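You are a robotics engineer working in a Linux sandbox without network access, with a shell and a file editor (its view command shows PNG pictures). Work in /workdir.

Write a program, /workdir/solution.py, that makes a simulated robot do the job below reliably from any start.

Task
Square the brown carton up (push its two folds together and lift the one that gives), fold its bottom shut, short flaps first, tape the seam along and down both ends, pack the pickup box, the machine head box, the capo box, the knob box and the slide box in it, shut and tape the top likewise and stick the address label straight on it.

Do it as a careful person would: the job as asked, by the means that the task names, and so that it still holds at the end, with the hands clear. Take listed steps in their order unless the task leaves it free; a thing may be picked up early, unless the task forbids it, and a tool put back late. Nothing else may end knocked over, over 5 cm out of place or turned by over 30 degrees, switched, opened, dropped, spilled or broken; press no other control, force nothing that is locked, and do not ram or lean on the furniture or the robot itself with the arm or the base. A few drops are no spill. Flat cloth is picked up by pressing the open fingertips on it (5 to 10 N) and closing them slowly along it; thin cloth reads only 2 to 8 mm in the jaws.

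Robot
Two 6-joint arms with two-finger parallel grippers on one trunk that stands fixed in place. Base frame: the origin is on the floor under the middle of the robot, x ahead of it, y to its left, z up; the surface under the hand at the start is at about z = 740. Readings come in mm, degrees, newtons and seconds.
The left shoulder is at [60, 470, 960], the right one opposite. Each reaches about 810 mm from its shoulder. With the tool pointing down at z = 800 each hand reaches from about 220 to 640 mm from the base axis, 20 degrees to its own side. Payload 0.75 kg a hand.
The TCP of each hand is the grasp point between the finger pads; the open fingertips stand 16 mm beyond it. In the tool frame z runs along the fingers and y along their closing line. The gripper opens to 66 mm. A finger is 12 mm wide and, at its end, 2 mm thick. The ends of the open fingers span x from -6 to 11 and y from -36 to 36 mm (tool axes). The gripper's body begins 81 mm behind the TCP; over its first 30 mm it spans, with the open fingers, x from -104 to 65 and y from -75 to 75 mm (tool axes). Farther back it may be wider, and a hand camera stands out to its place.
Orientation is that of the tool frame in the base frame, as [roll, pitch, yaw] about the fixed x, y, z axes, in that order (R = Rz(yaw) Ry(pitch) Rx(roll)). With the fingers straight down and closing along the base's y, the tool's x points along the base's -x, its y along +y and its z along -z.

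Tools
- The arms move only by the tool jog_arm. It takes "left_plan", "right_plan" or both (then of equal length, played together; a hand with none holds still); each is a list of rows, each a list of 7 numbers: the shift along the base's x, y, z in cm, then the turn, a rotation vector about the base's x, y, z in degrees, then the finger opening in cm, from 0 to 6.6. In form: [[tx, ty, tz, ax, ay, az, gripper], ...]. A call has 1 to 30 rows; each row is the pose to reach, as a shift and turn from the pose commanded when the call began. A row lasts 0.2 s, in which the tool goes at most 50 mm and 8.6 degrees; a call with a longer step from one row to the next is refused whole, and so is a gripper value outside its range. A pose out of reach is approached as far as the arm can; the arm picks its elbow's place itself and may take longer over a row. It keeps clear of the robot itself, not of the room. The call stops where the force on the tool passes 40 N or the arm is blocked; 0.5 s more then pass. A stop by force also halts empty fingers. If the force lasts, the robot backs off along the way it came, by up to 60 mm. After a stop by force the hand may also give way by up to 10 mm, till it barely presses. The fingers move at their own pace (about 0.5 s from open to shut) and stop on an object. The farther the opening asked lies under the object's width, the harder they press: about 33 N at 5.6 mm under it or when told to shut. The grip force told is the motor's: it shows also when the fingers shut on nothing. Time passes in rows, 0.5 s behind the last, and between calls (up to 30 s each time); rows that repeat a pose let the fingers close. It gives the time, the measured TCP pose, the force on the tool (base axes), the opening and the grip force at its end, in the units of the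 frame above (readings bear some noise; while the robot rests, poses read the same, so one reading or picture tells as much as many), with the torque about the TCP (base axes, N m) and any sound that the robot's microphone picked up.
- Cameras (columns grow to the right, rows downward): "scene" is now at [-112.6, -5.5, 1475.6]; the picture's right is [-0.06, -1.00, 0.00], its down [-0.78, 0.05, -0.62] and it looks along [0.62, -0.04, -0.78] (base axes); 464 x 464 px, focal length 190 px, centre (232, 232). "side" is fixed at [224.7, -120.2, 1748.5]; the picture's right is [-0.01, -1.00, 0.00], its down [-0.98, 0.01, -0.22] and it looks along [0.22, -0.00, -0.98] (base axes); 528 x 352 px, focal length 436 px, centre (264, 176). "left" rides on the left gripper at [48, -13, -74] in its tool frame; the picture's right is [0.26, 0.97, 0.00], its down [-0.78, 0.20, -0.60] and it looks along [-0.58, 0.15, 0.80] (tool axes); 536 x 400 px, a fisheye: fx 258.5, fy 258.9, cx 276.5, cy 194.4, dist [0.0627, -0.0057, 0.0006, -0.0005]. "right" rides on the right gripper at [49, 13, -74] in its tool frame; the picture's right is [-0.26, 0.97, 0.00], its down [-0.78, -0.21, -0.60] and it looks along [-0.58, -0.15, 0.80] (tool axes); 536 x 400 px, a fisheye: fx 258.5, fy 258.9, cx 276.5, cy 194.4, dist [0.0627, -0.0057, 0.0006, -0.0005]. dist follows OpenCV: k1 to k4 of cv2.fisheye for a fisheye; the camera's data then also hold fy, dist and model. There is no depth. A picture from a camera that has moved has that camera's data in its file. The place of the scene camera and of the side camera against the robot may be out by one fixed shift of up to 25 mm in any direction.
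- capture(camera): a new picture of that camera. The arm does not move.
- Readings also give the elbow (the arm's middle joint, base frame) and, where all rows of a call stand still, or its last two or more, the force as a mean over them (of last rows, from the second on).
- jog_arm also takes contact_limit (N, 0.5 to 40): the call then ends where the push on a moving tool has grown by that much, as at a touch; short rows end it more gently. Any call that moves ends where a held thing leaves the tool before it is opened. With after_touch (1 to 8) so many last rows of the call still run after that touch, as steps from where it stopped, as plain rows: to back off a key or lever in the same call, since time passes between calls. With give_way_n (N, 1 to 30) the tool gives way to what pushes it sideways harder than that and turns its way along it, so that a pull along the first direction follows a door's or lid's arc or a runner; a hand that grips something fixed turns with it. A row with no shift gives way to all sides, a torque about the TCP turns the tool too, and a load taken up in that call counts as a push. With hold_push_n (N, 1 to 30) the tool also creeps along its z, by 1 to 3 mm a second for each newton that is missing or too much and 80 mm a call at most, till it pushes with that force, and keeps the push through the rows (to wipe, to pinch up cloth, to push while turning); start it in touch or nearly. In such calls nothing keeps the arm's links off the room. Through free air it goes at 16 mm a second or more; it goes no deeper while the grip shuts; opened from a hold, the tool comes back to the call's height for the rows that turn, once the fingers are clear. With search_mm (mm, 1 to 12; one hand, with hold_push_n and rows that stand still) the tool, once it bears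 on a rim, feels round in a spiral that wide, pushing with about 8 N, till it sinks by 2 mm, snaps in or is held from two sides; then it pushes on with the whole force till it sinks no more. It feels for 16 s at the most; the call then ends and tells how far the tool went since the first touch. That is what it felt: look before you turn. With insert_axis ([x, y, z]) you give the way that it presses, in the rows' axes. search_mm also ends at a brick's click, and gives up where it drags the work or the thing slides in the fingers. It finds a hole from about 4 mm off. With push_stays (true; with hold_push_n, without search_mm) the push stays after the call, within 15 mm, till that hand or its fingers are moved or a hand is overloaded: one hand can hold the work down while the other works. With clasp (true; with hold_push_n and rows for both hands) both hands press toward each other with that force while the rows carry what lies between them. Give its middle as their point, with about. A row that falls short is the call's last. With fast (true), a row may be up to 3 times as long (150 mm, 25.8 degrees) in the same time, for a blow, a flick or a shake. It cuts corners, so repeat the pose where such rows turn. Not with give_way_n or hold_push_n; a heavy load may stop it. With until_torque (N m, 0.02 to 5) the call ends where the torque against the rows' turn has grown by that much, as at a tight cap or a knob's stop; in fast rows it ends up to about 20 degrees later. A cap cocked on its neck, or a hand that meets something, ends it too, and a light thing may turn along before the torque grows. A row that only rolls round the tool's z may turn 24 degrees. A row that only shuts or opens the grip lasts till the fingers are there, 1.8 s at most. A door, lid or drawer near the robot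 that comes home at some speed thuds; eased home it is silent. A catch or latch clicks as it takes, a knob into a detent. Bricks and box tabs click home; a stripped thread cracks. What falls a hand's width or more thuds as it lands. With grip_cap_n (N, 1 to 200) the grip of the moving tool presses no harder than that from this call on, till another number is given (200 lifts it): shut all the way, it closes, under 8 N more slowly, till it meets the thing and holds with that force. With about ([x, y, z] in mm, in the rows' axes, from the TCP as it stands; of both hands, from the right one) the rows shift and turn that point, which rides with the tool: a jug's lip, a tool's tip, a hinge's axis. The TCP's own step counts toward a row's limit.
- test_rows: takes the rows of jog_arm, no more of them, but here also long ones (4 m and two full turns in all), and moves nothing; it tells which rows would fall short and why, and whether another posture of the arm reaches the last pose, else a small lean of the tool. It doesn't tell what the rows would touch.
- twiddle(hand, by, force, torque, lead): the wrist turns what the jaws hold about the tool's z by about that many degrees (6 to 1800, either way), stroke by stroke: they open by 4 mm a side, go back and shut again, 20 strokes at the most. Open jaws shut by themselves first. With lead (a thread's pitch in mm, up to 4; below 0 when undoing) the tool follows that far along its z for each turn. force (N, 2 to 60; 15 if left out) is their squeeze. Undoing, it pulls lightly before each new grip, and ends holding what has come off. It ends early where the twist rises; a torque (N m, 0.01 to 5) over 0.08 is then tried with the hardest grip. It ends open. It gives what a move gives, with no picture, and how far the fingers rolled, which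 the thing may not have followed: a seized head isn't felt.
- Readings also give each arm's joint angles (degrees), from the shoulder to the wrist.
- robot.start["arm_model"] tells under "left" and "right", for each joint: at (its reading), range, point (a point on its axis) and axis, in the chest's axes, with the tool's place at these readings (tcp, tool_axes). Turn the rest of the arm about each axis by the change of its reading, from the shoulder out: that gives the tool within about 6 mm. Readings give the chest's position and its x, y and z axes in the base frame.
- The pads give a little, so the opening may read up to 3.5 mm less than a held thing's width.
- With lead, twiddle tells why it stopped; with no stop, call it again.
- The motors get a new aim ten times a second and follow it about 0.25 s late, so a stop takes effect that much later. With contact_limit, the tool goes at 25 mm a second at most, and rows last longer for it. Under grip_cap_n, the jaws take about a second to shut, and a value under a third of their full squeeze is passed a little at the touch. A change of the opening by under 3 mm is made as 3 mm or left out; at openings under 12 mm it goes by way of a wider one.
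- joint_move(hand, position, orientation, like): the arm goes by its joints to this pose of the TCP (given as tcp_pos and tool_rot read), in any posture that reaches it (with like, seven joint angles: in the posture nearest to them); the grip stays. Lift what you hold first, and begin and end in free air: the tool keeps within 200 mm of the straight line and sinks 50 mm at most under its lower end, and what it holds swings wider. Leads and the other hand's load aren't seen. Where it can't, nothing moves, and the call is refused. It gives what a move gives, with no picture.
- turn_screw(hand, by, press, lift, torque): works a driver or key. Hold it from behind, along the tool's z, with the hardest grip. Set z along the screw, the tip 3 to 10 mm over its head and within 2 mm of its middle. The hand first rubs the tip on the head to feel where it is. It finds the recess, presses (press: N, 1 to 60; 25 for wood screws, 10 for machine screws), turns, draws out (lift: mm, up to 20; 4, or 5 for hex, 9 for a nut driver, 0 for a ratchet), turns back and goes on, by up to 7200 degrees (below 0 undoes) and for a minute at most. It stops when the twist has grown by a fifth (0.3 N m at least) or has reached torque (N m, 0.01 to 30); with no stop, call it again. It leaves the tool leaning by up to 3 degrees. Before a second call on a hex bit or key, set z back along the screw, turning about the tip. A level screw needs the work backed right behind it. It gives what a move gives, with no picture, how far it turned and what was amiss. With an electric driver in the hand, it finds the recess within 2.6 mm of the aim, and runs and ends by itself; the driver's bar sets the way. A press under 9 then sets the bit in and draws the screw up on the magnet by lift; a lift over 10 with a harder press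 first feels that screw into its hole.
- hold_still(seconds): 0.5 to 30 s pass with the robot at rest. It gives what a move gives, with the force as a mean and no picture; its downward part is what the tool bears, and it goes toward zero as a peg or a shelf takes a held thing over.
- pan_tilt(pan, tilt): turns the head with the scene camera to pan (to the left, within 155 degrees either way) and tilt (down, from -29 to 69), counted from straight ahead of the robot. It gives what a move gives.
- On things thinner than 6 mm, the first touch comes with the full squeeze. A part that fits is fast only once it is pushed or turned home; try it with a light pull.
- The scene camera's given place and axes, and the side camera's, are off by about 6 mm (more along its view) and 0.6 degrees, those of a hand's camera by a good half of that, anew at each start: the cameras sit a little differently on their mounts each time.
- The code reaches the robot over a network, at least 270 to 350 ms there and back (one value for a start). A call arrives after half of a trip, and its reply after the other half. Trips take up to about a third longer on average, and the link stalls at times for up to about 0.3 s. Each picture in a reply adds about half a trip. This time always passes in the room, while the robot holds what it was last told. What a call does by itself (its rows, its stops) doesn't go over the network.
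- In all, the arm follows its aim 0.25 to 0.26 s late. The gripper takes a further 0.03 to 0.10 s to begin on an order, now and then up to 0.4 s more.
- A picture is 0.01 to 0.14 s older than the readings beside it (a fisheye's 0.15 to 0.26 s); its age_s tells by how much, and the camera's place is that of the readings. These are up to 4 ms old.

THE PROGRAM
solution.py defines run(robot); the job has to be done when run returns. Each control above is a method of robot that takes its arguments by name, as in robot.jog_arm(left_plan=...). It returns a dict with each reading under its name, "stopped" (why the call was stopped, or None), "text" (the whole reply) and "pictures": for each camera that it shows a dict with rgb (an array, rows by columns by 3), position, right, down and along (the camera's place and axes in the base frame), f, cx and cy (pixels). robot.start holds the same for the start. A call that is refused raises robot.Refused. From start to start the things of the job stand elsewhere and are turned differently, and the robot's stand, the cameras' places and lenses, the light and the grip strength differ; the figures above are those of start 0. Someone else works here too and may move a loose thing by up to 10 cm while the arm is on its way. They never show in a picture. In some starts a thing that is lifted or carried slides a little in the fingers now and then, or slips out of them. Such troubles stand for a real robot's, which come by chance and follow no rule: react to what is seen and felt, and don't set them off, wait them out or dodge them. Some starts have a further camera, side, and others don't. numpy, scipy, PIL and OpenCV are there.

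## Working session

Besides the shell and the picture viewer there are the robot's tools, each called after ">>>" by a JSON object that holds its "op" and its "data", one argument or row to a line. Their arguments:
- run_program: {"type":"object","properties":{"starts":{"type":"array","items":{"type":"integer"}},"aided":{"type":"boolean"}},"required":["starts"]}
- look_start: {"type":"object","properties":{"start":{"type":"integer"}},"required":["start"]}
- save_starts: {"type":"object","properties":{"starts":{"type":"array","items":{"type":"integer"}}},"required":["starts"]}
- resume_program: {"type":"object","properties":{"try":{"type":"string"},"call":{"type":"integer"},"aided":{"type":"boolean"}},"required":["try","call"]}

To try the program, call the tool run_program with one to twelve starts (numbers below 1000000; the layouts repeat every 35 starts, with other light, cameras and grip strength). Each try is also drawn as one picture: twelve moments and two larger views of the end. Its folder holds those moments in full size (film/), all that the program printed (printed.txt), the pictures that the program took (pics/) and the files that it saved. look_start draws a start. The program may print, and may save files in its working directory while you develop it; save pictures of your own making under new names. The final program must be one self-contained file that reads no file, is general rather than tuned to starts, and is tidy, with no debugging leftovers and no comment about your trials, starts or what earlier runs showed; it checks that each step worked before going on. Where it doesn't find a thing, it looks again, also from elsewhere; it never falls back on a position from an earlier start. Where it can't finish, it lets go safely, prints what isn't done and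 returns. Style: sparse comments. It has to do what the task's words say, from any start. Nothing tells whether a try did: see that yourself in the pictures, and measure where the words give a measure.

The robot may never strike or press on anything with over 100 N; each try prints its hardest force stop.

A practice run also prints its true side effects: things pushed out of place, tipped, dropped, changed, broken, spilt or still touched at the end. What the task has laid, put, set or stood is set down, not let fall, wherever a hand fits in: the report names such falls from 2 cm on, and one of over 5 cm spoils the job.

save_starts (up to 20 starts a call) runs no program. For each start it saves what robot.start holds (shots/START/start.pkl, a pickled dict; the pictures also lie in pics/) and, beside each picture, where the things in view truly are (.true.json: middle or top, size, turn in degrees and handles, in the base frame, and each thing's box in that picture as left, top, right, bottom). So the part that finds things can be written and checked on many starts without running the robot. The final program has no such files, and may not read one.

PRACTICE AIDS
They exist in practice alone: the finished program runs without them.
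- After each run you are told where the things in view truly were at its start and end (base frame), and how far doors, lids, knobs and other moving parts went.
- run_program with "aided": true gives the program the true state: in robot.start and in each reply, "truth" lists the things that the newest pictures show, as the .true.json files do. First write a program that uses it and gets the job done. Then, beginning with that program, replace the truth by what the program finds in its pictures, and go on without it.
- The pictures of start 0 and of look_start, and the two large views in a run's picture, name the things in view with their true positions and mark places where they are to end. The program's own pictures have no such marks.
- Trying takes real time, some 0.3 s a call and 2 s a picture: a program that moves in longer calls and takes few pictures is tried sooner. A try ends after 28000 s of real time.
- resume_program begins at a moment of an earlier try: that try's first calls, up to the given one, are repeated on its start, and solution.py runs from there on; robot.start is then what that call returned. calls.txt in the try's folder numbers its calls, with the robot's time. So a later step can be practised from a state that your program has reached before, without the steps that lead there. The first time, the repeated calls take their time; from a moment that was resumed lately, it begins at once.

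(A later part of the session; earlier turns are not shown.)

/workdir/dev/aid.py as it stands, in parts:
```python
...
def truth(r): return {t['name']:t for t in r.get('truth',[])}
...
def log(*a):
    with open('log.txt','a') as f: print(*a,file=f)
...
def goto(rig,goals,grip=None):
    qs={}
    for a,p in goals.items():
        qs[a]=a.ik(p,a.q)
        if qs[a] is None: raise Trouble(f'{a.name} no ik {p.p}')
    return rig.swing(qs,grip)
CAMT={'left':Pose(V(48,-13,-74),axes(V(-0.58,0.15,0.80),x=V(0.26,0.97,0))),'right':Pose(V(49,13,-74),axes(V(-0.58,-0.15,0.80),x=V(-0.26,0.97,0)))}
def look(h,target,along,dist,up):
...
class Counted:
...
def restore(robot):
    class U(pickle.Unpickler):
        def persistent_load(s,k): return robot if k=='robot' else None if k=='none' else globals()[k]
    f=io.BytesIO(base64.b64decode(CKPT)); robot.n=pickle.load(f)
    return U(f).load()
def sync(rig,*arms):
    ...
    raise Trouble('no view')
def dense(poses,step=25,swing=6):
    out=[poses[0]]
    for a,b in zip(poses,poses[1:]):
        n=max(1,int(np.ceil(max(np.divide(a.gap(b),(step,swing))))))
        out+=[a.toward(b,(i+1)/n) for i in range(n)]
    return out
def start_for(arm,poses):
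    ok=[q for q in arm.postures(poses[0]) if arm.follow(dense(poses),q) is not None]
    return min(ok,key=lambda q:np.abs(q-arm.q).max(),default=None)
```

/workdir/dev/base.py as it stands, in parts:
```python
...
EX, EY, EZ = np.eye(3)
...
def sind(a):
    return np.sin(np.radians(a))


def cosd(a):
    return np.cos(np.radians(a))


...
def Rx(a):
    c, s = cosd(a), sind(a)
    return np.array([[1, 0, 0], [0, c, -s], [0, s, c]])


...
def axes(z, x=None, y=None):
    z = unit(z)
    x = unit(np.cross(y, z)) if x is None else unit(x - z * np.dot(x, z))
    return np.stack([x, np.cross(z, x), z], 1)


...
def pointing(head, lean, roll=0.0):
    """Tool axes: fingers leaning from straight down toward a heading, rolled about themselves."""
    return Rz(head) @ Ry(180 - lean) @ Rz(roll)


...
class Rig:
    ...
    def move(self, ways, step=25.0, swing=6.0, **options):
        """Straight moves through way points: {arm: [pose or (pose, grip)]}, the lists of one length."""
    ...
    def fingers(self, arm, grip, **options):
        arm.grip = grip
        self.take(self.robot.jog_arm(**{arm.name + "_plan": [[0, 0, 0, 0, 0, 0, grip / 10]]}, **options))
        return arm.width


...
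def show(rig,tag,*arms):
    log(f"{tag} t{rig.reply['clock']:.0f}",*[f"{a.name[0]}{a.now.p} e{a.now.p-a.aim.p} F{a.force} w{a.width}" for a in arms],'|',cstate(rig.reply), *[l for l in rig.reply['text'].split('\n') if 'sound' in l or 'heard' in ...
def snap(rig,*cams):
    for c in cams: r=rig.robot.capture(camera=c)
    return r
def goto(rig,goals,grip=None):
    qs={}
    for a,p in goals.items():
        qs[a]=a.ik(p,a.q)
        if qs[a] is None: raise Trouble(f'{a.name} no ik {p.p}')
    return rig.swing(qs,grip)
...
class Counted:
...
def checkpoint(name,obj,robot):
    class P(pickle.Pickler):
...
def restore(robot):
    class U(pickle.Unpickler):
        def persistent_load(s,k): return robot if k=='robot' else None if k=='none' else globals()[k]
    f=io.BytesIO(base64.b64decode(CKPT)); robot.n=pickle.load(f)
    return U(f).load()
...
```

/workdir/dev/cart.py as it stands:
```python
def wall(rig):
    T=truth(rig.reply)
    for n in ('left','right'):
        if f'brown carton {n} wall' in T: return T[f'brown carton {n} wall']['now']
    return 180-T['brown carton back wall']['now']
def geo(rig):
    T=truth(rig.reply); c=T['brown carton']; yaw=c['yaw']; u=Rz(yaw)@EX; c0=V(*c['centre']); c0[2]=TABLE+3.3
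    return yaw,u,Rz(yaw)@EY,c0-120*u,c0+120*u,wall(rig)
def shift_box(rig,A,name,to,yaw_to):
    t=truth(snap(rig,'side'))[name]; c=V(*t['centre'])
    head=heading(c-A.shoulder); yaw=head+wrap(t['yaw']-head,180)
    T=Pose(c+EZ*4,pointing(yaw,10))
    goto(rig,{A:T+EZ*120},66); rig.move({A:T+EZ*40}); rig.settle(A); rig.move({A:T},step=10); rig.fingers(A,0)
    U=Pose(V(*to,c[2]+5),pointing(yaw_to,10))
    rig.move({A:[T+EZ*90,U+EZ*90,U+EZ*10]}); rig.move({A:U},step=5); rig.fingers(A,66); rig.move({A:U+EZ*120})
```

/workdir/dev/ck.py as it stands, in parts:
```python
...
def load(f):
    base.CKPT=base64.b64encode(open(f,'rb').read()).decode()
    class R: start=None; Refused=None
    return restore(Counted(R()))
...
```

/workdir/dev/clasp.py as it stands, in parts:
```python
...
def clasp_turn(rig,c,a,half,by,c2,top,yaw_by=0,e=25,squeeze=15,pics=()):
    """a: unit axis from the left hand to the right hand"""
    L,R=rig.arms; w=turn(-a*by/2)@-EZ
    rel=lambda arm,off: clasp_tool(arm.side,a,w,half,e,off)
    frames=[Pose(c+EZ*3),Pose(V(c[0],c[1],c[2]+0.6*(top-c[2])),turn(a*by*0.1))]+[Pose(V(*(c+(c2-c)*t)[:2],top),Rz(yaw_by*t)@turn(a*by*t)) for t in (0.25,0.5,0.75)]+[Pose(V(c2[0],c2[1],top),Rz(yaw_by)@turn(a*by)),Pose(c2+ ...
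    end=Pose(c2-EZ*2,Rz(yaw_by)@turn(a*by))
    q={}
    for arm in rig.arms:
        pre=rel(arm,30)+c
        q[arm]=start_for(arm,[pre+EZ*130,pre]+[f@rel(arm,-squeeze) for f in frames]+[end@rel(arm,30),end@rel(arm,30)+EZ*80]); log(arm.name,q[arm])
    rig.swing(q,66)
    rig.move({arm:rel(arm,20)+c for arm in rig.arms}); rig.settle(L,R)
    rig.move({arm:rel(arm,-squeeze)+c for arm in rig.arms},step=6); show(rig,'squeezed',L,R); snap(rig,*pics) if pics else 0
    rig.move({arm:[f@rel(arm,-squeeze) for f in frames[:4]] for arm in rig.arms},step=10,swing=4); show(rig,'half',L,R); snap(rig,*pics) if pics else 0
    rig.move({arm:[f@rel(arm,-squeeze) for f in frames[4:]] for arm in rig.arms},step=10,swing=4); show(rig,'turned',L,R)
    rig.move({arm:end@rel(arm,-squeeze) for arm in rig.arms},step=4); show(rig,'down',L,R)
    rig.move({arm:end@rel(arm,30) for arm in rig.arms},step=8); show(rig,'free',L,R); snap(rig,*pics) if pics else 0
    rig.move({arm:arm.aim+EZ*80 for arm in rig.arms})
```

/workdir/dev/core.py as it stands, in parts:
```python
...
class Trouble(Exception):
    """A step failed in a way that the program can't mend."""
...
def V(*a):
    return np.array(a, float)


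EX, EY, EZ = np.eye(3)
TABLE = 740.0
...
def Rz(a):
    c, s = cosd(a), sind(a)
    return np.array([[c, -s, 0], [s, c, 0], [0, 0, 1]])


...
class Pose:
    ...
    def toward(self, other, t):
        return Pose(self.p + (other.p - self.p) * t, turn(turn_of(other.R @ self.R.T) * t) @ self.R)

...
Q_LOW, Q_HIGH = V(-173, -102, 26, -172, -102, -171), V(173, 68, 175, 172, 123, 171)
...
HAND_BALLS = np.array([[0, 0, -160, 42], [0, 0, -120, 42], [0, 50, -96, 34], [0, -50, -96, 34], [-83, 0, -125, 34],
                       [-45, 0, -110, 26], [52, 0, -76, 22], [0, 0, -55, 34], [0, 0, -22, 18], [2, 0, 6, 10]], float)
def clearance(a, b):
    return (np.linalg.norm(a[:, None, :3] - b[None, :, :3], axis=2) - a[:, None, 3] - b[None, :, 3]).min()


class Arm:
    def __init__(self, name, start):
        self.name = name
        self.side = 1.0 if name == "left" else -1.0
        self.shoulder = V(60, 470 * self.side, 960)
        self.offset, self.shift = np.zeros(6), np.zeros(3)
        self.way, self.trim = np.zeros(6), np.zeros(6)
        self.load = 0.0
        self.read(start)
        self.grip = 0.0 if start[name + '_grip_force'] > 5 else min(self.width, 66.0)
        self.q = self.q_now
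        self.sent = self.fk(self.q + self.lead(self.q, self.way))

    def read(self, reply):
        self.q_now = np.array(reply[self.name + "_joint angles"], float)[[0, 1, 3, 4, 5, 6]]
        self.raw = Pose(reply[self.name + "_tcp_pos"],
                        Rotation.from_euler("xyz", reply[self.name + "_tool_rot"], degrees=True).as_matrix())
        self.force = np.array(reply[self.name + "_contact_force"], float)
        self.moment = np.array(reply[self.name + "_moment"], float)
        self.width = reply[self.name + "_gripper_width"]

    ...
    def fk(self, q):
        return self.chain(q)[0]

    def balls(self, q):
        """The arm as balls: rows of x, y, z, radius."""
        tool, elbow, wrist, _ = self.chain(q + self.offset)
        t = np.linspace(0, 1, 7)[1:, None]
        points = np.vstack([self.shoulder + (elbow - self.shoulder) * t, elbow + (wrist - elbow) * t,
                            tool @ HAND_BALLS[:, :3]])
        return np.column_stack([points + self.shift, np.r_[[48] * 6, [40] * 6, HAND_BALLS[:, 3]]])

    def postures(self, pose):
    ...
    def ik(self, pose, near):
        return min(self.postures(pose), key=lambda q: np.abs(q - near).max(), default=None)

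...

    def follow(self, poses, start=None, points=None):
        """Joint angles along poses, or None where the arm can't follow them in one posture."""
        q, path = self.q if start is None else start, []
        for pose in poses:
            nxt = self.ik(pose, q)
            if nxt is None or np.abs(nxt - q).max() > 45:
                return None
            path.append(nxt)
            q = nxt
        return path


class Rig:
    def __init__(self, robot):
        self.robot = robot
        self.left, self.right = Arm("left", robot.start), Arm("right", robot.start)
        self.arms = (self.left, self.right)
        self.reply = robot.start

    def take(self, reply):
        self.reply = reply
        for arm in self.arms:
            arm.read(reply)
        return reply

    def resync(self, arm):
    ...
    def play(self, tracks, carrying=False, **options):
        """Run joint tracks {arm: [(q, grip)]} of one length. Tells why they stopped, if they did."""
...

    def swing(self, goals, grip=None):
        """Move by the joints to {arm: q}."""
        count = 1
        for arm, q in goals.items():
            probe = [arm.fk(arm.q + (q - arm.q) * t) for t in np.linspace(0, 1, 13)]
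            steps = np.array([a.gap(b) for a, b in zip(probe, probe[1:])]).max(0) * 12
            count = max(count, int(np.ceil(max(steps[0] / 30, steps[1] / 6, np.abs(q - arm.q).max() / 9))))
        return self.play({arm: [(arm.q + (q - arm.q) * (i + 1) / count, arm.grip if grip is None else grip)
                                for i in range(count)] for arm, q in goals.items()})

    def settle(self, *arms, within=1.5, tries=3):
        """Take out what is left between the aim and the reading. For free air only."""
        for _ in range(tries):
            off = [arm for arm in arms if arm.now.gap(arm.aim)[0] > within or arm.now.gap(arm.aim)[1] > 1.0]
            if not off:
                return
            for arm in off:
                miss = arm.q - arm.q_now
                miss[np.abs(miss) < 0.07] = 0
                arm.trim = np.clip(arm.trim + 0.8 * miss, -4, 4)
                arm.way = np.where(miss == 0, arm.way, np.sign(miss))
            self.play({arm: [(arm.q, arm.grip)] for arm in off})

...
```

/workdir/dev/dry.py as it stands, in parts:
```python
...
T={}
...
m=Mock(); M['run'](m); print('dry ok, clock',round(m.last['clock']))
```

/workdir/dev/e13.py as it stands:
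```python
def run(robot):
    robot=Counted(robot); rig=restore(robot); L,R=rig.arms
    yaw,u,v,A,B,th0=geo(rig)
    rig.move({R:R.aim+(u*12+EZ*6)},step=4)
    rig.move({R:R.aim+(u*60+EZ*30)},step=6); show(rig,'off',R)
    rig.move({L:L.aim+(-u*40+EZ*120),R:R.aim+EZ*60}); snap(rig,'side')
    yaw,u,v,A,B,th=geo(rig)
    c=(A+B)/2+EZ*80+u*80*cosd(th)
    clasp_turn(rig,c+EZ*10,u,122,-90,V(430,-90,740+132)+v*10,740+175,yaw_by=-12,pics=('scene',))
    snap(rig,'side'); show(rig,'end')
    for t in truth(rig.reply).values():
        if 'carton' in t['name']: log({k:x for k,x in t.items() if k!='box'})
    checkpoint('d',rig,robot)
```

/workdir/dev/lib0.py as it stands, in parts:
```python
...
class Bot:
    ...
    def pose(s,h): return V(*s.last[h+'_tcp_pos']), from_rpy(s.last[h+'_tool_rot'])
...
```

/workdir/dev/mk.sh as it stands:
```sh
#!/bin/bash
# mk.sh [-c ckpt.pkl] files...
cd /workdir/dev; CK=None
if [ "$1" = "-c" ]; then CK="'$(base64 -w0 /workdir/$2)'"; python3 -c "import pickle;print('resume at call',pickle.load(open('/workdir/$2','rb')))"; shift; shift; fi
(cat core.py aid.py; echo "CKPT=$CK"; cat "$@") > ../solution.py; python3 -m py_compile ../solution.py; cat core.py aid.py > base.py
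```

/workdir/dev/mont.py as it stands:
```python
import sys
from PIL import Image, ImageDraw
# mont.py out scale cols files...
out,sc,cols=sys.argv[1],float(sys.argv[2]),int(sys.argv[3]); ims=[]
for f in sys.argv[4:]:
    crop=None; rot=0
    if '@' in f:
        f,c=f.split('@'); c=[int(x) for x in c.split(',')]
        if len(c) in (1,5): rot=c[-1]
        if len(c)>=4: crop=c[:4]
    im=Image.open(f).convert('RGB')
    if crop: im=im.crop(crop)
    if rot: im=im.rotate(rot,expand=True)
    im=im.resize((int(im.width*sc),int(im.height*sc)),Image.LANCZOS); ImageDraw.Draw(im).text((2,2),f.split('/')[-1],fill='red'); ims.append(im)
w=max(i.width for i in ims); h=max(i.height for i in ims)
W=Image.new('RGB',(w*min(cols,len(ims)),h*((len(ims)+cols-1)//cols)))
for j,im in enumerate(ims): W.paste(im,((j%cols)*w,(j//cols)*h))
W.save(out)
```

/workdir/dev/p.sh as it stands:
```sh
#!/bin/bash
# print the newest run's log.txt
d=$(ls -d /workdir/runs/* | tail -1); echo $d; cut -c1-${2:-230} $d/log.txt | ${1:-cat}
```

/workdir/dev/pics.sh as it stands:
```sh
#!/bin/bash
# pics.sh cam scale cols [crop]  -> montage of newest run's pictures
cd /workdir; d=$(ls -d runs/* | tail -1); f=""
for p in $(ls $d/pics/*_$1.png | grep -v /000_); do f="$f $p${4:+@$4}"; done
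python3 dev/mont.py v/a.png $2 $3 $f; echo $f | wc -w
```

>>> {"op": "resume_program", "data": {
  "try": "024_start20",
  "call": 98,
  "aided": true
}}

```text
start 20: the program crashed; ended at 220 s after 6 calls; force stops 0; side effects: none; picture: runs/025_start20/film.png
truly, at the start (base frame, mm): brown carton middle [449.0, -114.0, 742.0], turned -72.0 degrees; pickup box middle [465.0, 287.0, 759.0], turned 102.0 degrees; brown carton inside top [407.0, -128.0, 823.0], turned -72.0 degrees; machine head box middle [428.0, 164.0, 756.0], turned 68.0 degrees; capo box middle [327.0, 122.0, 753.0], turned 124.0 degrees; knob box middle [588.0, 58.0, 754.0], turned -26.0 degrees; slide box middle [621.0, -58.0, 756.0], turned -55.0 degrees; address label middle [580.0, 274.0, 815.0], turned -99.0 degrees; brown carton left bottom flap middle [353.0, -104.0, 748.0], turned to 0.0 degrees (shut 90.0, open 0.0); brown carton front bottom flap middle [362.0, -143.0, 742.0], turned to 0.0 degrees (shut 90.0, open 0.0); brown carton left wall middle [436.0, -76.0, 748.0], turned to 2.0 degrees (shut 90.0, open 0.0); brown carton back bottom flap middle [413.0, -295.0, 751.0], turned to 0.0 degrees (shut 90.0, open 0.0); brown carton back wall middle [499.0, -266.0, 751.0], turned to 178.0 degrees (shut 90.0, open 0.0); brown carton left top flap middle [519.0, -49.0, 748.0], turned to 0.0 degrees (shut 90.0, open 0.0); brown carton front top flap middle [536.0, -86.0, 742.0], turned to 0.0 degrees (shut 90.0, open 0.0); brown carton back top flap middle [586.0, -237.0, 751.0], turned to 0.0 degrees (shut 90.0, open 0.0)
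truly, at the end (base frame, mm): brown carton middle [458.0, -78.0, 742.0], turned -76.0 degrees; pickup box middle [465.0, 287.0, 759.0], turned 102.0 degrees; machine head box middle [428.0, 164.0, 756.0], turned 68.0 degrees; capo box middle [327.0, 122.0, 753.0], turned 124.0 degrees; knob box middle [599.0, 59.0, 754.0], turned -21.0 degrees; address label middle [580.0, 274.0, 815.0], turned -99.0 degrees; brown carton back wall middle [463.0, -89.0, 906.0], turned to 94.2 degrees (shut 90.0, open 0.0); brown carton back bottom flap middle [374.0, -111.0, 907.0], turned to -1.0 degrees (shut 90.0, open 0.0); brown carton left wall middle [431.0, 34.0, 824.0], turned to 85.8 degrees (shut 90.0, open 0.0); brown carton left bottom flap middle [369.0, -14.0, 823.0], turned to 51.6 degrees (shut 90.0, open 0.0); brown carton back top flap middle [551.0, -67.0, 905.0], turned to 0.0 degrees (shut 90.0, open 0.0); brown carton left top flap middle [516.0, 55.0, 823.0], turned to 0.0 degrees (shut 90.0, open 0.0); red tape gun middle [589.0, -502.0, 769.0], turned 4.0 degrees; brown carton front bottom flap middle [369.0, -100.0, 742.0], turned to -1.5 degrees (shut 90.0, open 0.0); brown carton right wall middle [489.0, -202.0, 824.0], turned to 85.8 degrees (shut 90.0, open 0.0); brown carton right bottom flap middle [405.0, -224.0, 825.0], turned to -0.7 degrees (shut 90.0, open 0.0)
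truly, parts that move: brown carton left bottom flap turns from 90 (shut) to 0 (open) degrees: 0 at the start, 0 to 95.7 on the way, 51.6 at the end; brown carton front bottom flap turns from 90 (shut) to 0 (open) degrees: 0 at the start, -1.5 to 0.3 on the way, -1.5 at the end; brown carton left wall turns from 90 (shut) to 0 (open) degrees: 2 at the start, 2 to 92.2 on the way, 85.8 at the end; brown carton back bottom flap turns from 90 (shut) to 0 (open) degrees: 0 at the start, -1 to 0 on the way, -1 at the end; brown carton back wall turns from 90 (shut) to 0 (open) degrees: 178 at the start, 87.8 to 178 on the way, 94.2 at the end; brown carton left top flap turns from 90 (shut) to 0 (open) degrees: 0 at the start, 0 to 0 on the way, 0 at the end; brown carton front top flap turns from 90 (shut) to 0 (open) degrees: 0 at the start, 0 to 0 on the way, 0 at the end; brown carton back top flap turns from 90 (shut) to 0 (open) degrees: 0 at the start, 0 to 0 on the way, 0 at the end
Traceback (most recent call last):
  File "solution.py", line 492, in run
    clasp_turn(rig,c+EZ*10,u,122,-90,V(430,-90,740+132)+v*10,740+175,yaw_by=-12,pics=('scene',))
    ~~~~~~~~~~^^^^^^^^^^^^^^^^^^^^^^^^^^^^^^^^^^^^^^^^^^^^^^^^^^^^^^^^^^^^^^^^^^^^^^^^^^^^^^^^^^
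  File "solution.py", line 477, in clasp_turn
    rig.move({arm:rel(arm,20)+c for arm in rig.arms}); rig.settle(L,R)
    ~~~~~~~~^^^^^^^^^^^^^^^^^^^^^^^^^^^^^^^^^^^^^^^^^
  File "solution.py", line 289, in move
    raise Trouble(f"the {arm.name} arm can't reach {np.round(poses[arm][-1].p)}")
<run_path>.Trouble: the right arm can't reach [ 498. -238.  833.]
```

```bash
cd /workdir/dev; ./p.sh; cat ../runs/025_start20/calls.txt | tail -7 | cut -c1-200
```

```text
/workdir/runs/025_start20
STOP stopped in row 4 (right hand): the held thing left the tool; the commanded pose is now the measured one []
off t212 r[ 511.  -255.4  932.2] e[ 2.6  1.3 12.6] F[-0.6  1.1 -3. ] w44.1 | C[458, -78, 742] yaw-76 tilt1 bbf=-1 btf=0 bw=94.2 fbf=-1.5 lbf=51.6 ltf=0 lw=85.8 rbf=-0.7 rtf=-0 rw=85.8 
left [ 40.8  14.2 120.9 -30.9 -30.6 -23.4]
right [  2.9  25.5 101.9 -96.  -74.9   4.9]
STOP out of reach ["right hand out of reach, approached as far as the arm can: row 20 (row 20: the arm can't take that pose from this posture; short by 9.0 mm and 4.0 degrees)"]
98 206.0 s capture
99 208.0 s jog_arm
100 209.0 s jog_arm
101 212.2 s jog_arm
102 214.2 s jog_arm
103 214.5 s capture
104 219.7 s jog_arm
```

View /workdir/runs/025_start20/film.png

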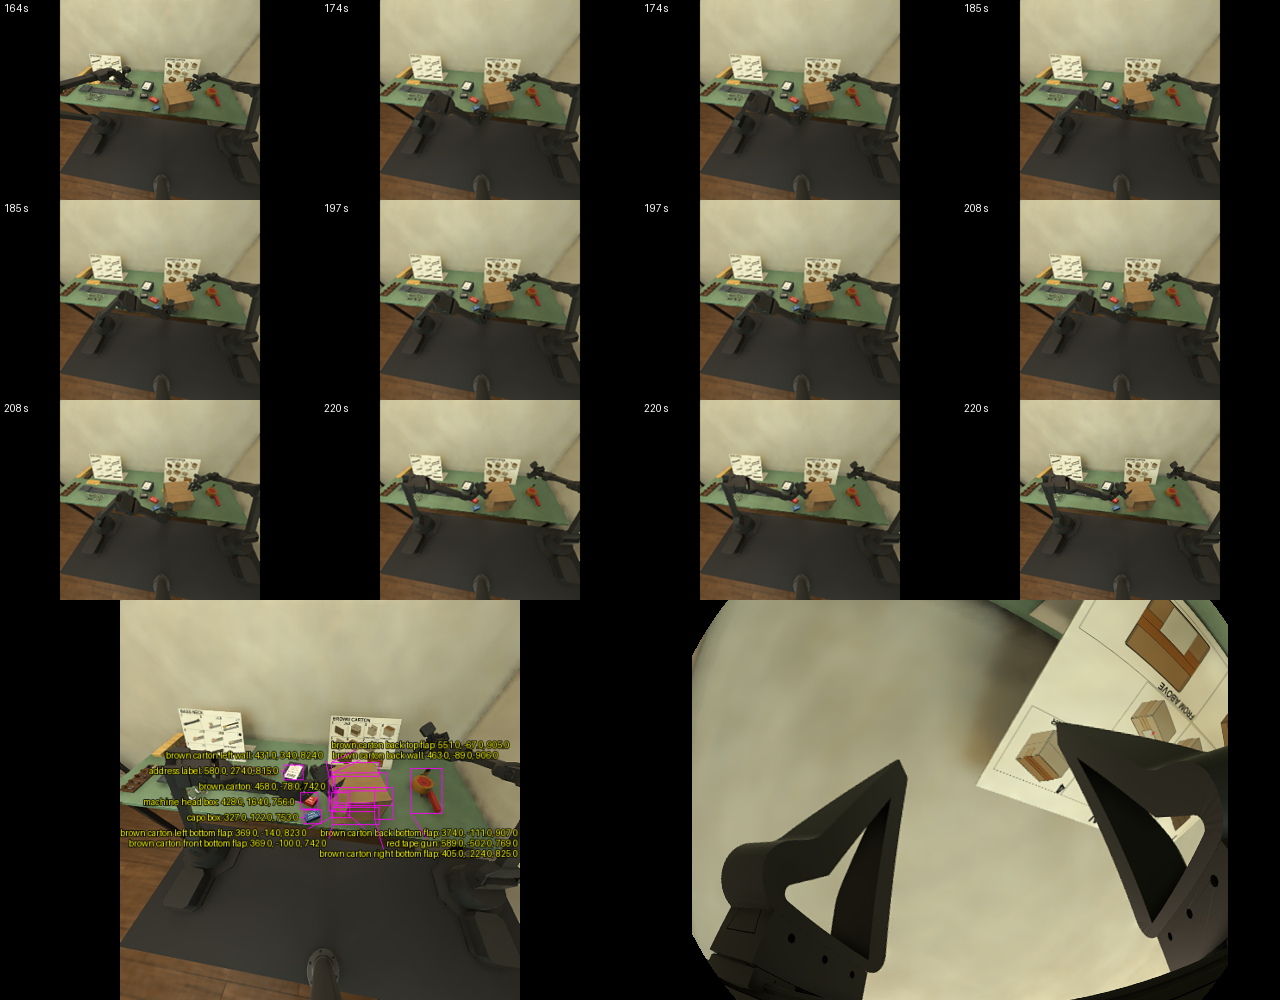

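```bash
cd /workdir/dev; python3 - <<'E'
s=open('core.py').read()
s=s.replace('''class Arm:
    def __init__(self, name, start):''','''def dense(poses, step=25.0, swing=6.0):
    out = poses[:1]
    for a, b in zip(poses, poses[1:]):
        count = max(1, int(np.ceil(max(np.divide(a.gap(b), (step, swing))))))
        out += [a.toward(b, (i + 1) / count) for i in range(count)]
    return out


class Room:
    """What the arms must keep off, as named blocks."""

    def __init__(self):
        self.blocks = {}
        self.put("table", Pose((500, 0, TABLE - 100)), (1400, 3000, 200))
        self.put("stand", Pose((-130, 0, 730)), (600, 1400, 200))
        self.put("mast", Pose((-130, 0, 1200)), (120, 120, 800))

    def put(self, name, pose, size):
        self.blocks[name] = (pose, np.array(size, float) / 2)

    def drop(self, name):
        self.blocks.pop(name, None)

    def gauge(self, ignore=()):
        kept = [block for name, block in self.blocks.items() if name not in ignore]
        p, R, half = (np.array(a) for a in zip(*((pose.p, pose.R, half) for pose, half in kept)))

        def gap(balls):
            d = np.abs((balls[None, :, :3] - p[:, None]) @ R) - half[:, None]
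            return (np.linalg.norm(np.maximum(d, 0), axis=2) + np.minimum(d.max(2), 0) - balls[:, 3]).min()
        return gap


class Arm:
    def __init__(self, name, start):''')
s=s.replace('''        self.load = 0.0
        self.read(start)''','''        self.load, self.cargo = 0.0, np.zeros((0, 4))
        self.read(start)''')
s=s.replace('''        t = np.linspace(0, 1, 7)[1:, None]
        points = np.vstack([self.shoulder + (elbow - self.shoulder) * t, elbow + (wrist - elbow) * t,
                            tool @ HAND_BALLS[:, :3]])
        return np.column_stack([points + self.shift, np.r_[[48] * 6, [40] * 6, HAND_BALLS[:, 3]]])
''','''        t, hand = np.arange(1, 7)[:, None] / 6, np.vstack([HAND_BALLS, self.cargo])
        points = np.vstack([self.shoulder + (elbow - self.shoulder) * t, elbow + (wrist - elbow) * t,
                            tool @ hand[:, :3]])
        return np.column_stack([points + self.shift, np.r_[[48] * 6, [40] * 6, hand[:, 3]]])
''')
s=s.replace('''    def follow(self, poses, start=None, points=None):''','''    def follow(self, poses, start=None):''')
s=s.replace('''        self.reply = robot.start

''','''        self.reply = robot.start
        self.room = Room()
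        self.dice = np.random.default_rng(0)

    def other(self, arm):
        return self.right if arm is self.left else self.left

''')
old=s[s.index('    def swing(self, goals, grip=None):'):s.index('    def settle(self')]
new='''    def rate(self, arm, poses, ignore=(), beside=None):
        """The best way for an arm along poses: (cost, joint path). The cost is infinite where there is none."""
        poses, gap, best = dense(poses), self.room.gauge(ignore), (np.inf, None)
        for first in arm.postures(poses[0]):
            path = arm.follow(poses, first)
            if path is None:
                continue
            Q = np.array(path)
            balls = [arm.balls(q) for q in path[::2] + path[-1:]]
            free = min(gap(b) if beside is None else min(gap(b), clearance(b, beside) + 10) for b in balls)
            slack = min((Q - Q_LOW).min(), (Q_HIGH - Q).min())
            jerk = np.abs(np.diff(Q, axis=0)).max(initial=0)
            if free > -4 and slack > 4 and jerk < 25:
                cost = (max(0, 20 - free) + max(0, 15 - slack) + max(0, jerk - 10) + max(0, 20 - np.abs(Q[:, 4]).min()) / 2
                        + np.abs(first - arm.q).max() / 60)
                best = min(best, (cost, path), key=lambda b: b[0])
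        return best

    def route(self, arm, goal, ignore=()):
        """Joint way points to a posture, clear of the room and the other arm."""
        gap, beside = self.room.gauge(ignore), self.other(arm).balls(self.other(arm).q)

        def free(q):
            balls = arm.balls(q)
            return min(gap(balls), clearance(balls, beside), clearance(balls[12:], balls[:4]) + 20,
                       np.linalg.norm(balls[9:, :2] - arm.shoulder[:2], axis=1).min() - 100)

        def legs(a, b):
            # The rolls can't be steered while the wrist is nearly straight.
            if abs(a[3] - b[3]) < 6 or (a[4] * b[4] > 0 and min(abs(a[4]), abs(b[4])) > 18):
                return [[b]]
            bends = [np.copysign(max(abs(q[4]), 25), q[4]) for q in (a, b)] + [np.copysign(25, q[4]) for q in (a, b)]
            return [[np.r_[a[:4], bend, a[5]], np.r_[b[:4], bend, b[5]], b] for bend in bends]

        ends = [(q, free(q)) for q in (arm.q, goal)]

        def passable(a, b):
            for t in np.linspace(0, 1, int(np.abs((b - a) * V(1, 1, 1, 0.5, 0.5, 0.3)).max() / 2.5) + 2)[1:]:
                q = a + (b - a) * t
                need = min(20, *(room - 3 + np.abs(q - end).max() / 2 for end, room in ends))
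                if np.any(q < Q_LOW) or np.any(q > Q_HIGH) or free(q) < need:
                    return False
            return True

        def through(stops):
            way = [arm.q]
            for stop in stops:
                leg = next((leg for leg in legs(way[-1], stop) if all(map(passable, way[-1:] + leg, leg))), None)
                if leg is None:
                    return None
                way += leg
            return way[1:]

        raised = lambda q, by: q - V(0, by, 0, 0, 0, 0)
        tries = [[goal]] + [[raised(arm.q, a), raised(goal, b), goal]
                            for a, b in ((12, 12), (0, 25), (25, 0), (25, 25), (40, 40))]
        for k in range(300):
            if k >= len(tries):
                jolt = lambda: self.dice.normal(0, 1, 6) * V(20, 15, 20, 25, 30, 30)
                tries.append([raised(arm.q, 25) + jolt(), raised(goal, 25) + jolt(), goal])
            way = through(tries[k])
            if way:
                return way
        raise Trouble(f"the {arm.name} arm finds no free way")

    def travel(self, arm, goal, grip=None, ignore=(), **options):
        for _ in range(3):
            track, at = [], arm.q
            for q in self.route(arm, goal, ignore):
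                probe = [arm.fk(at + (q - at) * t) for t in np.linspace(0, 1, 13)]
                steps = np.array([a.gap(b) for a, b in zip(probe, probe[1:])]).max(0) * 12
                count = int(np.ceil(max(steps[0] / 32, steps[1] / 6.5, np.abs(q - at).max() / 9)))
                track += [(at + (q - at) * (i + 1) / count, arm.grip if grip is None else grip) for i in range(count)]
                at = q
            stop = self.play({arm: track or [(goal, arm.grip if grip is None else grip)]}, **options)
            if np.abs(arm.q_now - goal).max() < 12 and not stop:
                return
            log('TRAVEL MISS', arm.name, stop, arm.q_now, goal)
            arm.q = arm.q_now if np.abs(arm.q_now - arm.q).max() > 12 else arm.q
        raise Trouble(f"the {arm.name} arm doesn't get where it is sent")

    def begin(self, arm, options, grip=None, ignore=()):
        """Choose among lists of poses and go to the first pose of the best. Gives its number."""
        other = self.other(arm)
        rated = [self.rate(arm, poses, ignore, other.balls(other.q)) for poses in options]
        k = int(np.argmin([cost + 0.01 * i for i, (cost, _) in enumerate(rated)]))
        if rated[k][1] is None:
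            raise Trouble(f"the {arm.name} arm can't work at {np.round(options[0][-1].p)}")
        self.travel(arm, rated[k][1][0], grip)
        return k

'''
s=s.replace(old,new)
open('core.py','w').write(s)
a=open('aid.py').read()
a=a.replace('''    qs={}
    for a,p in goals.items():
        qs[a]=a.ik(p,a.q)
        if qs[a] is None: raise Trouble(f'{a.name} no ik {p.p}')
    return rig.swing(qs,grip)''','''    for a,p in goals.items():
        q=a.ik(p,a.q)
        if q is None: raise Trouble(f'{a.name} no ik {p.p}')
        rig.travel(a,q,grip)''')
a=a[:a.index('def dense(')]+a[a.index('def start_for'):]
a=a.replace('''    return U(f).load()''','''    o=U(f).load(); rig=getattr(o,'rig',o)
    if not hasattr(rig,'room'):
        rig.room=Room(); rig.dice=np.random.default_rng(0)
        for a in rig.arms: a.cargo=np.zeros((0,4))
    return o''')
a+='''def furnish(rig,T):
    for n,t in T.items():
        if n.endswith(' box'): rig.room.put(n,Pose(t['centre'],Rz(t['yaw'])),t['size'])
        if n=='address label': rig.room.put('feeder',Pose(V(*t['centre'][:2],778),Rz(t['yaw'])),(130,130,78))
        if n=='red tape gun' and t['centre'][2]<780: rig.room.put('gun',Pose(t['centre'],Rz(t['yaw'])),(306,124,58))
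'''
open('aid.py','w').write(a)
c=open('clasp.py').read()
c=c.replace("    rig.swing(q,66)\n","    for arm in rig.arms: rig.travel(arm,q[arm],66)\n")
open('clasp.py','w').write(c)
e=open('e13.py').read()
e=e.replace("    c=(A+B)/2","    furnish(rig,truth(rig.reply)); rig.room.put('carton',Pose((A+B)/2+EZ*80,Rz(yaw)),(250,262,165))\n    c=(A+B)/2")
open('e13.py','w').write(e)
E
./mk.sh -c runs/024_start20/ck_c.pkl cart.py clasp.py e13.py; time python3 dry.py 20 2>&1 | tail -3; cut -c1-200 /tmp/dry/log.txt | head -4
```

```text
resume at call 98
dry ok, clock 258
off t210 r[ 508.3 -256.7  919.8] e[-0.1 -0.   0.2] F[ 0.1 -1.5 17.7] w45.0 | C[461, -71, 742] yaw-75 tilt0 bbf=-1 btf=0 bw=89.8 fbf=0.3 lbf=51.7 lw=90.2 rbf=-0.7 rtf=-0 rw=90.2 
left [ 39.9  12.8 123.1 -29.9 -31.3 -24.4]
right [  4.6  26.8  99.5 -95.9 -74.5   6.1]
squeezed t235 l[428.8  49.1 833.2] e[-0.   0.  -0.1] F[ 1.1 -4.6 -4.3] w66.0 r[ 492.9 -190.5  833.3] e[-0.1 -0.  -0. ] F[ 0.1 -1.5 17.7] w66.0 | C[461, -71, 742] yaw-75 tilt0 bbf=-1 btf=0 bw=89.8 fbf=
real	0m1.509s
user	0m0.991s
sys	0m0.216s
```

>>> {"op": "resume_program", "data": {
  "try": "024_start20",
  "call": 98,
  "aided": true
}}

```text
start 20: the program ran to its end; ended at 254 s after 22 calls; force stops 0; side effects: none; picture: runs/026_start20/film.png
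truly, at the start (base frame, mm): brown carton middle [449.0, -114.0, 742.0], turned -72.0 degrees; pickup box middle [465.0, 287.0, 759.0], turned 102.0 degrees; brown carton inside top [407.0, -128.0, 823.0], turned -72.0 degrees; machine head box middle [428.0, 164.0, 756.0], turned 68.0 degrees; capo box middle [327.0, 122.0, 753.0], turned 124.0 degrees; knob box middle [588.0, 58.0, 754.0], turned -26.0 degrees; slide box middle [621.0, -58.0, 756.0], turned -55.0 degrees; address label middle [580.0, 274.0, 815.0], turned -99.0 degrees; brown carton left bottom flap middle [353.0, -104.0, 748.0], turned to 0.0 degrees (shut 90.0, open 0.0); brown carton front bottom flap middle [362.0, -143.0, 742.0], turned to 0.0 degrees (shut 90.0, open 0.0); brown carton left wall middle [436.0, -76.0, 748.0], turned to 2.0 degrees (shut 90.0, open 0.0); brown carton back bottom flap middle [413.0, -295.0, 751.0], turned to 0.0 degrees (shut 90.0, open 0.0); brown carton back wall middle [499.0, -266.0, 751.0], turned to 178.0 degrees (shut 90.0, open 0.0); brown carton left top flap middle [519.0, -49.0, 748.0], turned to 0.0 degrees (shut 90.0, open 0.0); brown carton front top flap middle [536.0, -86.0, 742.0], turned to 0.0 degrees (shut 90.0, open 0.0); brown carton back top flap middle [586.0, -237.0, 751.0], turned to 0.0 degrees (shut 90.0, open 0.0)
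truly, at the end (base frame, mm): brown carton middle [421.0, -49.0, 746.0], turned -99.0 degrees; pickup box middle [465.0, 287.0, 759.0], turned 102.0 degrees; machine head box middle [428.0, 164.0, 756.0], turned 68.0 degrees; capo box middle [327.0, 128.0, 753.0], turned 125.0 degrees; knob box middle [599.0, 61.0, 754.0], turned -24.0 degrees; slide box middle [622.0, -59.0, 756.0], turned -55.0 degrees; address label middle [580.0, 274.0, 815.0], turned -99.0 degrees; brown carton left wall middle [441.0, 49.0, 825.0], turned to 74.0 degrees (shut 90.0, open 0.0); brown carton right wall middle [404.0, -191.0, 824.0], turned to 74.0 degrees (shut 90.0, open 0.0); brown carton right top flap middle [490.0, -205.0, 819.0], turned to -0.0 degrees (shut 90.0, open 0.0); brown carton left bottom flap middle [358.0, 40.0, 824.0], turned to 34.5 degrees (shut 90.0, open 0.0); brown carton left top flap middle [527.0, 36.0, 820.0], turned to -0.0 degrees (shut 90.0, open 0.0); brown carton back wall middle [423.0, -93.0, 903.0], turned to 106.0 degrees (shut 90.0, open 0.0); brown carton back top flap middle [514.0, -107.0, 898.0], turned to 0.0 degrees (shut 90.0, open 0.0); brown carton right bottom flap middle [317.0, -179.0, 829.0], turned to -0.7 degrees (shut 90.0, open 0.0); brown carton back bottom flap middle [333.0, -80.0, 909.0], turned to -1.0 degrees (shut 90.0, open 0.0)
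truly, parts that move: brown carton left bottom flap turns from 90 (shut) to 0 (open) degrees: 0 at the start, 0 to 51.7 on the way, 34.5 at the end; brown carton front bottom flap turns from 90 (shut) to 0 (open) degrees: 0 at the start, -8.5 to 0.3 on the way, -8.5 at the end; brown carton left wall turns from 90 (shut) to 0 (open) degrees: 2 at the start, 2 to 90.2 on the way, 74 at the end; brown carton back bottom flap turns from 90 (shut) to 0 (open) degrees: 0 at the start, -1 to 0 on the way, -1 at the end; brown carton back wall turns from 90 (shut) to 0 (open) degrees: 178 at the start, 89.8 to 178 on the way, 106 at the end; brown carton left top flap turns from 90 (shut) to 0 (open) degrees: 0 at the start, -0.1 to 0 on the way, -0 at the end; brown carton front top flap turns from 90 (shut) to 0 (open) degrees: 0 at the start, 0 to 1.1 on the way, 1.1 at the end; brown carton back top flap turns from 90 (shut) to 0 (open) degrees: 0 at the start, 0 to 0 on the way, 0 at the end
```

```bash
cd /workdir/dev; ./p.sh; ./pics.sh scene 2 3 150,130,350,290
```

```text
/workdir/runs/026_start20
STOP stopped in row 4 (right hand): the held thing left the tool; the commanded pose is now the measured one []
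off t212 r[ 511.1 -255.   932.3] e[ 2.7  1.7 12.7] F[-0.5 -0.5 -2.3] w44.1 | C[458, -79, 742] yaw-76 tilt1 bbf=-1 btf=0 bw=94.2 fbf=-1.6 lbf=51.6 ltf=0 lw=85.8 rbf=-0.7 rtf=-0 rw=85.8 
left [ 40.9  14.3 120.7 -30.7 -30.5 -23.4]
right [  2.8  25.5 101.9 -96.1 -75.    4.9]
STOP out of reach ["right hand out of reach, approached as far as the arm can: row 6 (row 6: the arm can't take that pose from this posture; short by 6.0 mm and 2.0 degrees)"]
TRAVEL MISS right out of reach [  2.3  23.6 101.5 -65.4   3.2 -27.4] [  2.8  25.5 101.9 -96.1 -75.    4.9]
squeezed t239 l[436.4  46.5 827.5] e[ 6.9 10.8 -5.8] F[-5.5 15.1  2.1] w66.0 r[ 499.9 -221.2  832.9] e[ 10.5 -16.2  -0.4] F[  6.7 -12.1  -3.4] w66.0 | C[458, -89, 757] yaw-76 tilt6 btf=0 bw=97 fbf=-5.4 ftf=0.7 lbf=51.7 ltf=0 lw=83
half t244 l[443.7  50.1 913.9] e[11.4 13.5 -1.1] F[-5.9 14.3  2. ] w65.9 r[ 472.  -222.6  910.3] e[  5.2 -13.7  -4.7] F[ -2.6 -12.7   0.5] w66.0 | C[445, -81, 767] yaw-82 tilt10 bbf=-1 btf=0 bw=102.1 ftf=1.1 lbf=51.7 ltf=0 lw=77.9
turned t248 l[451.7  44.6 895. ] e[16.3  8.3 13. ] F[-8.1 13.  10.6] w66.0 r[ 447.1 -221.9  879.1] e[  3.  -10.4  -2.9] F[ -3.9 -11.9   0.9] w66.0 | C[437, -82, 779] yaw-89 tilt15 bbf=-1 btf=0 bw=107.5 lbf=51.6 ltf=-0 lw=72.5 rbf=
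down t250 l[452.7  42.3 893.1] e[17.3  5.9 23.1] F[-8.4 14.1 15.2] w66.0 r[ 448.1 -223.4  867.5] e[  4.1 -11.9  -2.5] F[ -3.5 -14.6  -0.2] w65.9 | C[437, -82, 777] yaw-89 tilt15 bbf=-1 btf=0 bw=107.8 lbf=51 ltf=-0.1 lw=72.2 rbf=-0
free t252 l[438.5  84.1 869.5] e[ 4.7  2.8 -0.5] F[ 4.9 -2.8 -3. ] w66.0 r[ 445.5 -257.   871. ] e[-0.1 -0.5  1. ] F[ 4.3  0.3 -3. ] w66.0 | C[421, -49, 746] yaw-99 tilt3 bbf=-1 btf=0 bw=106 fbf=-8.5 lbf=34.5 ltf=-0 lw=74 rbf=-0.7
end t254 | C[421, -49, 746] yaw-99 tilt3 bbf=-1 btf=0 bw=106 fbf=-8.5 lbf=34.5 ltf=-0 lw=74 rbf=-0.7 rtf=-0 rw=74 
{'name': 'brown carton', 'centre': [421.0, -49.0, 746.0], 'size': [240.0, 101.0, 4.0], 'yaw': -99.0, 'tilt': 3, 'foot_top_z': [742.0, 751.0]}
{'name': 'brown carton left wall', 'centre': [441.0, 49.0, 825.0], 'moves': 'turns', 'axis': [-0.99, 0.15, 0.06], 'pivot': [442.0, 25.0, 902.0], 'now': 74.0, 'shut_open': [90.0, 0.0]}
{'name': 'brown carton right wall', 'centre': [404.0, -191.0, 824.0], 'moves': 'turns', 'axis': [-0.99, 0.15, 0.06], 'pivot': [403.0, -167.0, 748.0], 'now': 74.0, 'shut_open': [90.0, 0.0]}
{'name': 'brown carton right top flap', 'centre': [490.0, -205.0, 819.0], 'handles': [[522.0, -210.0, 817.0]], 'moves': 'turns', 'axis': [0.01, -0.28, 0.96], 'pivot': [450.0, -199.0, 822.0], 'now': -0.0, 'shut_open': [90.0, 0.0]}
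{'name': 'brown carton left bottom flap', 'centre': [358.0, 40.0, 824.0], 'handles': [[329.0, 19.0, 845.0]], 'moves': 'turns', 'axis': [0.01, -0.28, 0.96], 'pivot': [395.0, 56.0, 828.0], 'now': 34.5, 'shut_open': [90.0, 0.0]}
{'name': 'brown carton left top flap', 'centre': [527.0, 36.0, 820.0], 'handles': [[559.0, 31.0, 819.0]], 'moves': 'turns', 'axis': [-0.01, 0.28, -0.96], 'pivot': [487.0, 42.0, 823.0], 'now': -0.0, 'shut_open': [90.0, 0.0]}
{'name': 'brown carton back wall', 'centre': [423.0, -93.0, 903.0], 'moves': 'turns', 'axis': [-0.99, 0.15, 0.06], 'pivot': [405.0, -212.0, 902.0], 'now': 106.0, 'shut_open': [90.0, 0.0]}
{'name': 'brown carton back top flap', 'centre': [514.0, -107.0, 898.0], 'handles': [[545.0, -112.0, 896.0]], 'moves': 'turns', 'axis': [0.15, 0.99, 0.0], 'pivot': [473.0, -101.0, 901.0], 'now': 0.0, 'shut_open': [90.0, 0.0]}
{'name': 'brown carton right bottom flap', 'centre': [317.0, -179.0, 829.0], 'handles': [[285.0, -167.0, 806.0]], 'moves': 'turns', 'axis': [-0.01, 0.28, -0.96], 'pivot': [358.0, -184.0, 827.0], 'now': -0.7, 'shut_open': [90.0, 0.
{'name': 'brown carton back bottom flap', 'centre': [333.0, -80.0, 909.0], 'handles': [[296.0, -113.0, 912.0]], 'moves': 'turns', 'axis': [-0.15, -0.99, 0.0], 'pivot': [373.0, -86.0, 906.0], 'now': -1.0, 'shut_open': [90.0, 0.0]}
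{'name': 'brown carton front bottom flap', 'centre': [331.0, -35.0, 745.0], 'handles': [[305.0, 9.0, 742.0]], 'moves': 'turns', 'axis': [0.15, 0.99, 0.0], 'pivot': [371.0, -41.0, 749.0], 'now': -8.5, 'shut_open': [90.0, 0.0]}
CHECKPOINT d 120
3
```

View /workdir/v/a.png

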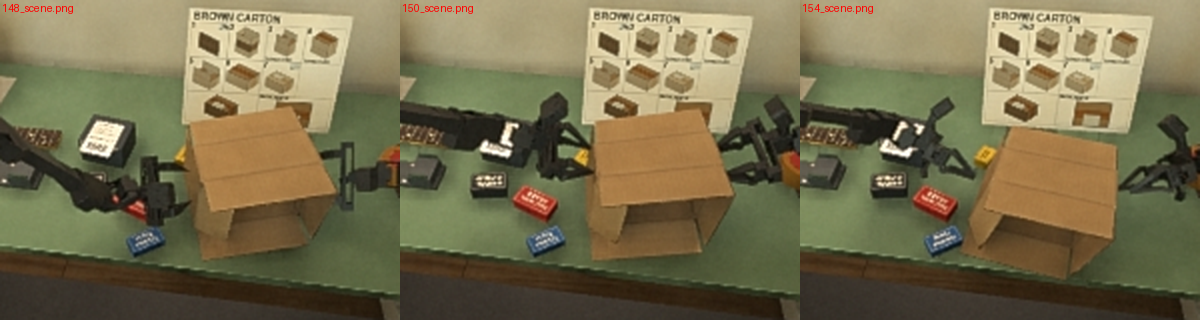

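```bash
cd /workdir/dev; cat > e14.py <<'E'
def run(robot):
    robot=Counted(robot); rig=restore(robot); L,R=rig.arms
    yaw,u,v,A,B,th0=geo(rig)
    rig.move({R:R.aim+(u*12+EZ*6)},step=4)
    rig.move({R:R.aim+(u*60+EZ*30)},step=6); show(rig,'off',R)
    rig.move({L:L.aim+(-u*40+EZ*120),R:R.aim+EZ*60}); snap(rig,'side')
    yaw,u,v,A,B,th=geo(rig)
    furnish(rig,truth(rig.reply)); rig.room.put('carton',Pose((A+B)/2+EZ*80,Rz(yaw)),(250,262,165))
    goto(rig,{L:Pose(V(350,350,1000),pointing(-20,20))})
    c=(A+B)/2+EZ*80+u*80*cosd(th)
    K=Pose(c,np.stack([u,-EZ,v],1))
    K2=Pose(V(420,-130,740+131),Rz(-45)@Rx(180))
    opts=[];keys=[]
    for yw in (0,20,-20,35):
        for sgn in (1,-1):
            z=V(-sind(yw),0,cosd(yw))
            G=Pose(V(80*cosd(th),-82,-100),axes(z,y=EY*sgn))
            mid=[K+EZ*25]+[Pose(V(*K.toward(K2,t).p[:2],740+185),K.toward(K2,t).R) for t in (0.25,0.5,0.75,1)]+[K2+EZ*15]
            opts.append([K@G@Pose((0,0,-70)),K@G]+[m@G for m in mid]); keys.append((yw,sgn))
    k=rig.begin(R,opts,30,ignore=('carton',)); P=opts[k]; log(keys[k],R.q)
    rig.settle(R); rig.move({R:P[1]},step=10); rig.fingers(R,0); show(rig,'pinched',R); snap(rig,'scene')
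    R.load=0.1
    for p in P[2:]:
        rig.move({R:p},step=10,swing=4); show(rig,'turn',R); snap(rig,'scene')
    checkpoint('air',rig,robot)
    rig.move({R:P[-1]-0+0 if 0 else P[-1]+-EZ*15},step=4); show(rig,'down',R); snap(rig,'scene')
    rig.fingers(R,30); R.load=0; rig.move({R:R.aim+EZ*90})
    snap(rig,'scene','side'); show(rig,'end')
    for t in truth(rig.reply).values():
        if 'carton' in t['name']: log(*[x for k,x in t.items() if k not in('box','moves','shut_open')])
    checkpoint('d',rig,robot)
E
./mk.sh -c runs/024_start20/ck_c.pkl cart.py e14.py; time python3 dry.py 20 2>&1 | tail -3; cut -c1-200 /tmp/dry/log.txt | head -3
```

```text
resume at call 98
  File "/workdir/solution.py", line 418, in begin
    raise Trouble(f"the {arm.name} arm can't work at {np.round(options[0][-1].p)}")
<run_path>.Trouble: the right arm can't work at [478. -72. 986.]
off t210 r[ 508.3 -256.7  919.8] e[-0.1 -0.   0.2] F[ 0.1 -1.5 17.7] w45.0 | C[461, -71, 742] yaw-75 tilt0 bbf=-1 btf=0 bw=89.8 fbf=0.3 lbf=51.7 lw=90.2 rbf=-0.7 rtf=-0 rw=90.2 
real	0m0.981s
user	0m0.864s
sys	0m0.147s
```

```bash
cd /workdir/dev; cat > /tmp/t.py <<'E'
import sys,pickle; sys.path.insert(0,'/workdir/dev')
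exec(open('/workdir/dev/base.py').read())
st=pickle.load(open('/workdir/shots/20/start.pkl','rb')); L,R=Arm('left',st),Arm('right',st)
u=Rz(-75)@EX; v=Rz(-75)@EY
K=Pose(V(461,-71,823),np.stack([u,-EZ,v],1)); K2=Pose(V(420,-130,740+131),Rz(-45)@Rx(180))
for A in (R,L):
 for yw in (0,-30,30):
  for sgn in (1,-1):
    z=V(-sind(yw),0,cosd(yw)); G=Pose(V(0,-82,-100),axes(z,y=EY*sgn))
    mid=[K+EZ*25]+[Pose(V(*K.toward(K2,t).p[:2],740+185),K.toward(K2,t).R) for t in (0.25,0.5,0.75,1)]+[K2+EZ*15]
    P=[K@G@Pose((0,0,-70)),K@G]+[m@G for m in mid]
    print(A.name,yw,sgn,[len(A.postures(p)) for p in P], [np.round(q) for q in A.postures(P[0])][:1],[np.round(q) for q in A.postures(P[-2])][:1], round(Room().gauge()(A.balls(A.postures(P[0])[0]))) if A.postures(P[0]) else '')
E
python3 /tmp/t.py
```

```text
right 0 1 [2, 2, 2, 2, 2, 1, 0, 0] [array([  82.,   31.,  129., -112.,   82.,   72.])] [] 8
right 0 -1 [2, 2, 2, 2, 2, 1, 0, 0] [array([  82.,   31.,  129., -112.,   82., -108.])] [] 8
right -30 1 [2, 2, 2, 1, 2, 2, 0, 0] [array([ 84.,  44.,  96., -83.,  96.,  50.])] [] 8
right -30 -1 [2, 2, 2, 1, 2, 2, 0, 0] [array([  84.,   44.,   96.,  -83.,   96., -130.])] [] 8
right 30 1 [2, 2, 2, 2, 2, 2, 0, 0] [array([  58.,   26.,  148., -167.,   84.,   89.])] [] 35
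right 30 -1 [2, 2, 2, 2, 2, 2, 0, 0] [array([  58.,   26.,  148., -167.,   84.,  -91.])] [] 35
left 0 1 [0, 0, 0, 0, 0, 0, 0, 0] [] [] 
left 0 -1 [0, 0, 0, 0, 0, 0, 0, 0] [] [] 
left -30 1 [2, 2, 2, 2, 1, 0, 0, 0] [array([  85.,   51.,   79., -103.,   75., -138.])] [] 8
left -30 -1 [2, 2, 2, 2, 1, 0, 0, 0] [array([  85.,   51.,   79., -103.,   75.,   42.])] [] 8
left 30 1 [0, 0, 0, 0, 0, 0, 0, 0] [] [] 
left 30 -1 [0, 0, 0, 0, 0, 0, 0, 0] [] [] 
```

```bash
cd /workdir/dev; sed -i 's/V(420,-130,740+131),Rz(-45)/V(385,-170,740+131),Rz(-45)/; s/740+185/740+(175 if t<0.9 else 160)/' e14.py; ./mk.sh -c runs/024_start20/ck_c.pkl cart.py e14.py; time python3 dry.py 20 2>&1 | tail -3; cut -c1-200 /tmp/dry/log.txt | head -3
```

```text
resume at call 98
dry ok, clock 254
off t210 r[ 508.3 -256.7  919.8] e[-0.1 -0.   0.2] F[ 0.1 -1.5 17.7] w45.0 | C[461, -71, 742] yaw-75 tilt0 bbf=-1 btf=0 bw=89.8 fbf=0.3 lbf=51.7 lw=90.2 rbf=-0.7 rtf=-0 rw=90.2 
(-20, 1) [ 84.9  38.6 108.8 -86.   88.7  55.3]
pinched t237 r[364.3 -96.4 905.2] e[-0.  -0.1 -0.1] F[ 0.1 -1.5 17.7] w0.0 | C[461, -71, 742] yaw-75 tilt0 bbf=-1 btf=0 bw=89.8 fbf=0.3 lbf=51.7 lw=90.2 rbf=-0.7 rtf=-0 rw=90.2 
real	0m0.943s
user	0m0.978s
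sys	0m0.086s
```

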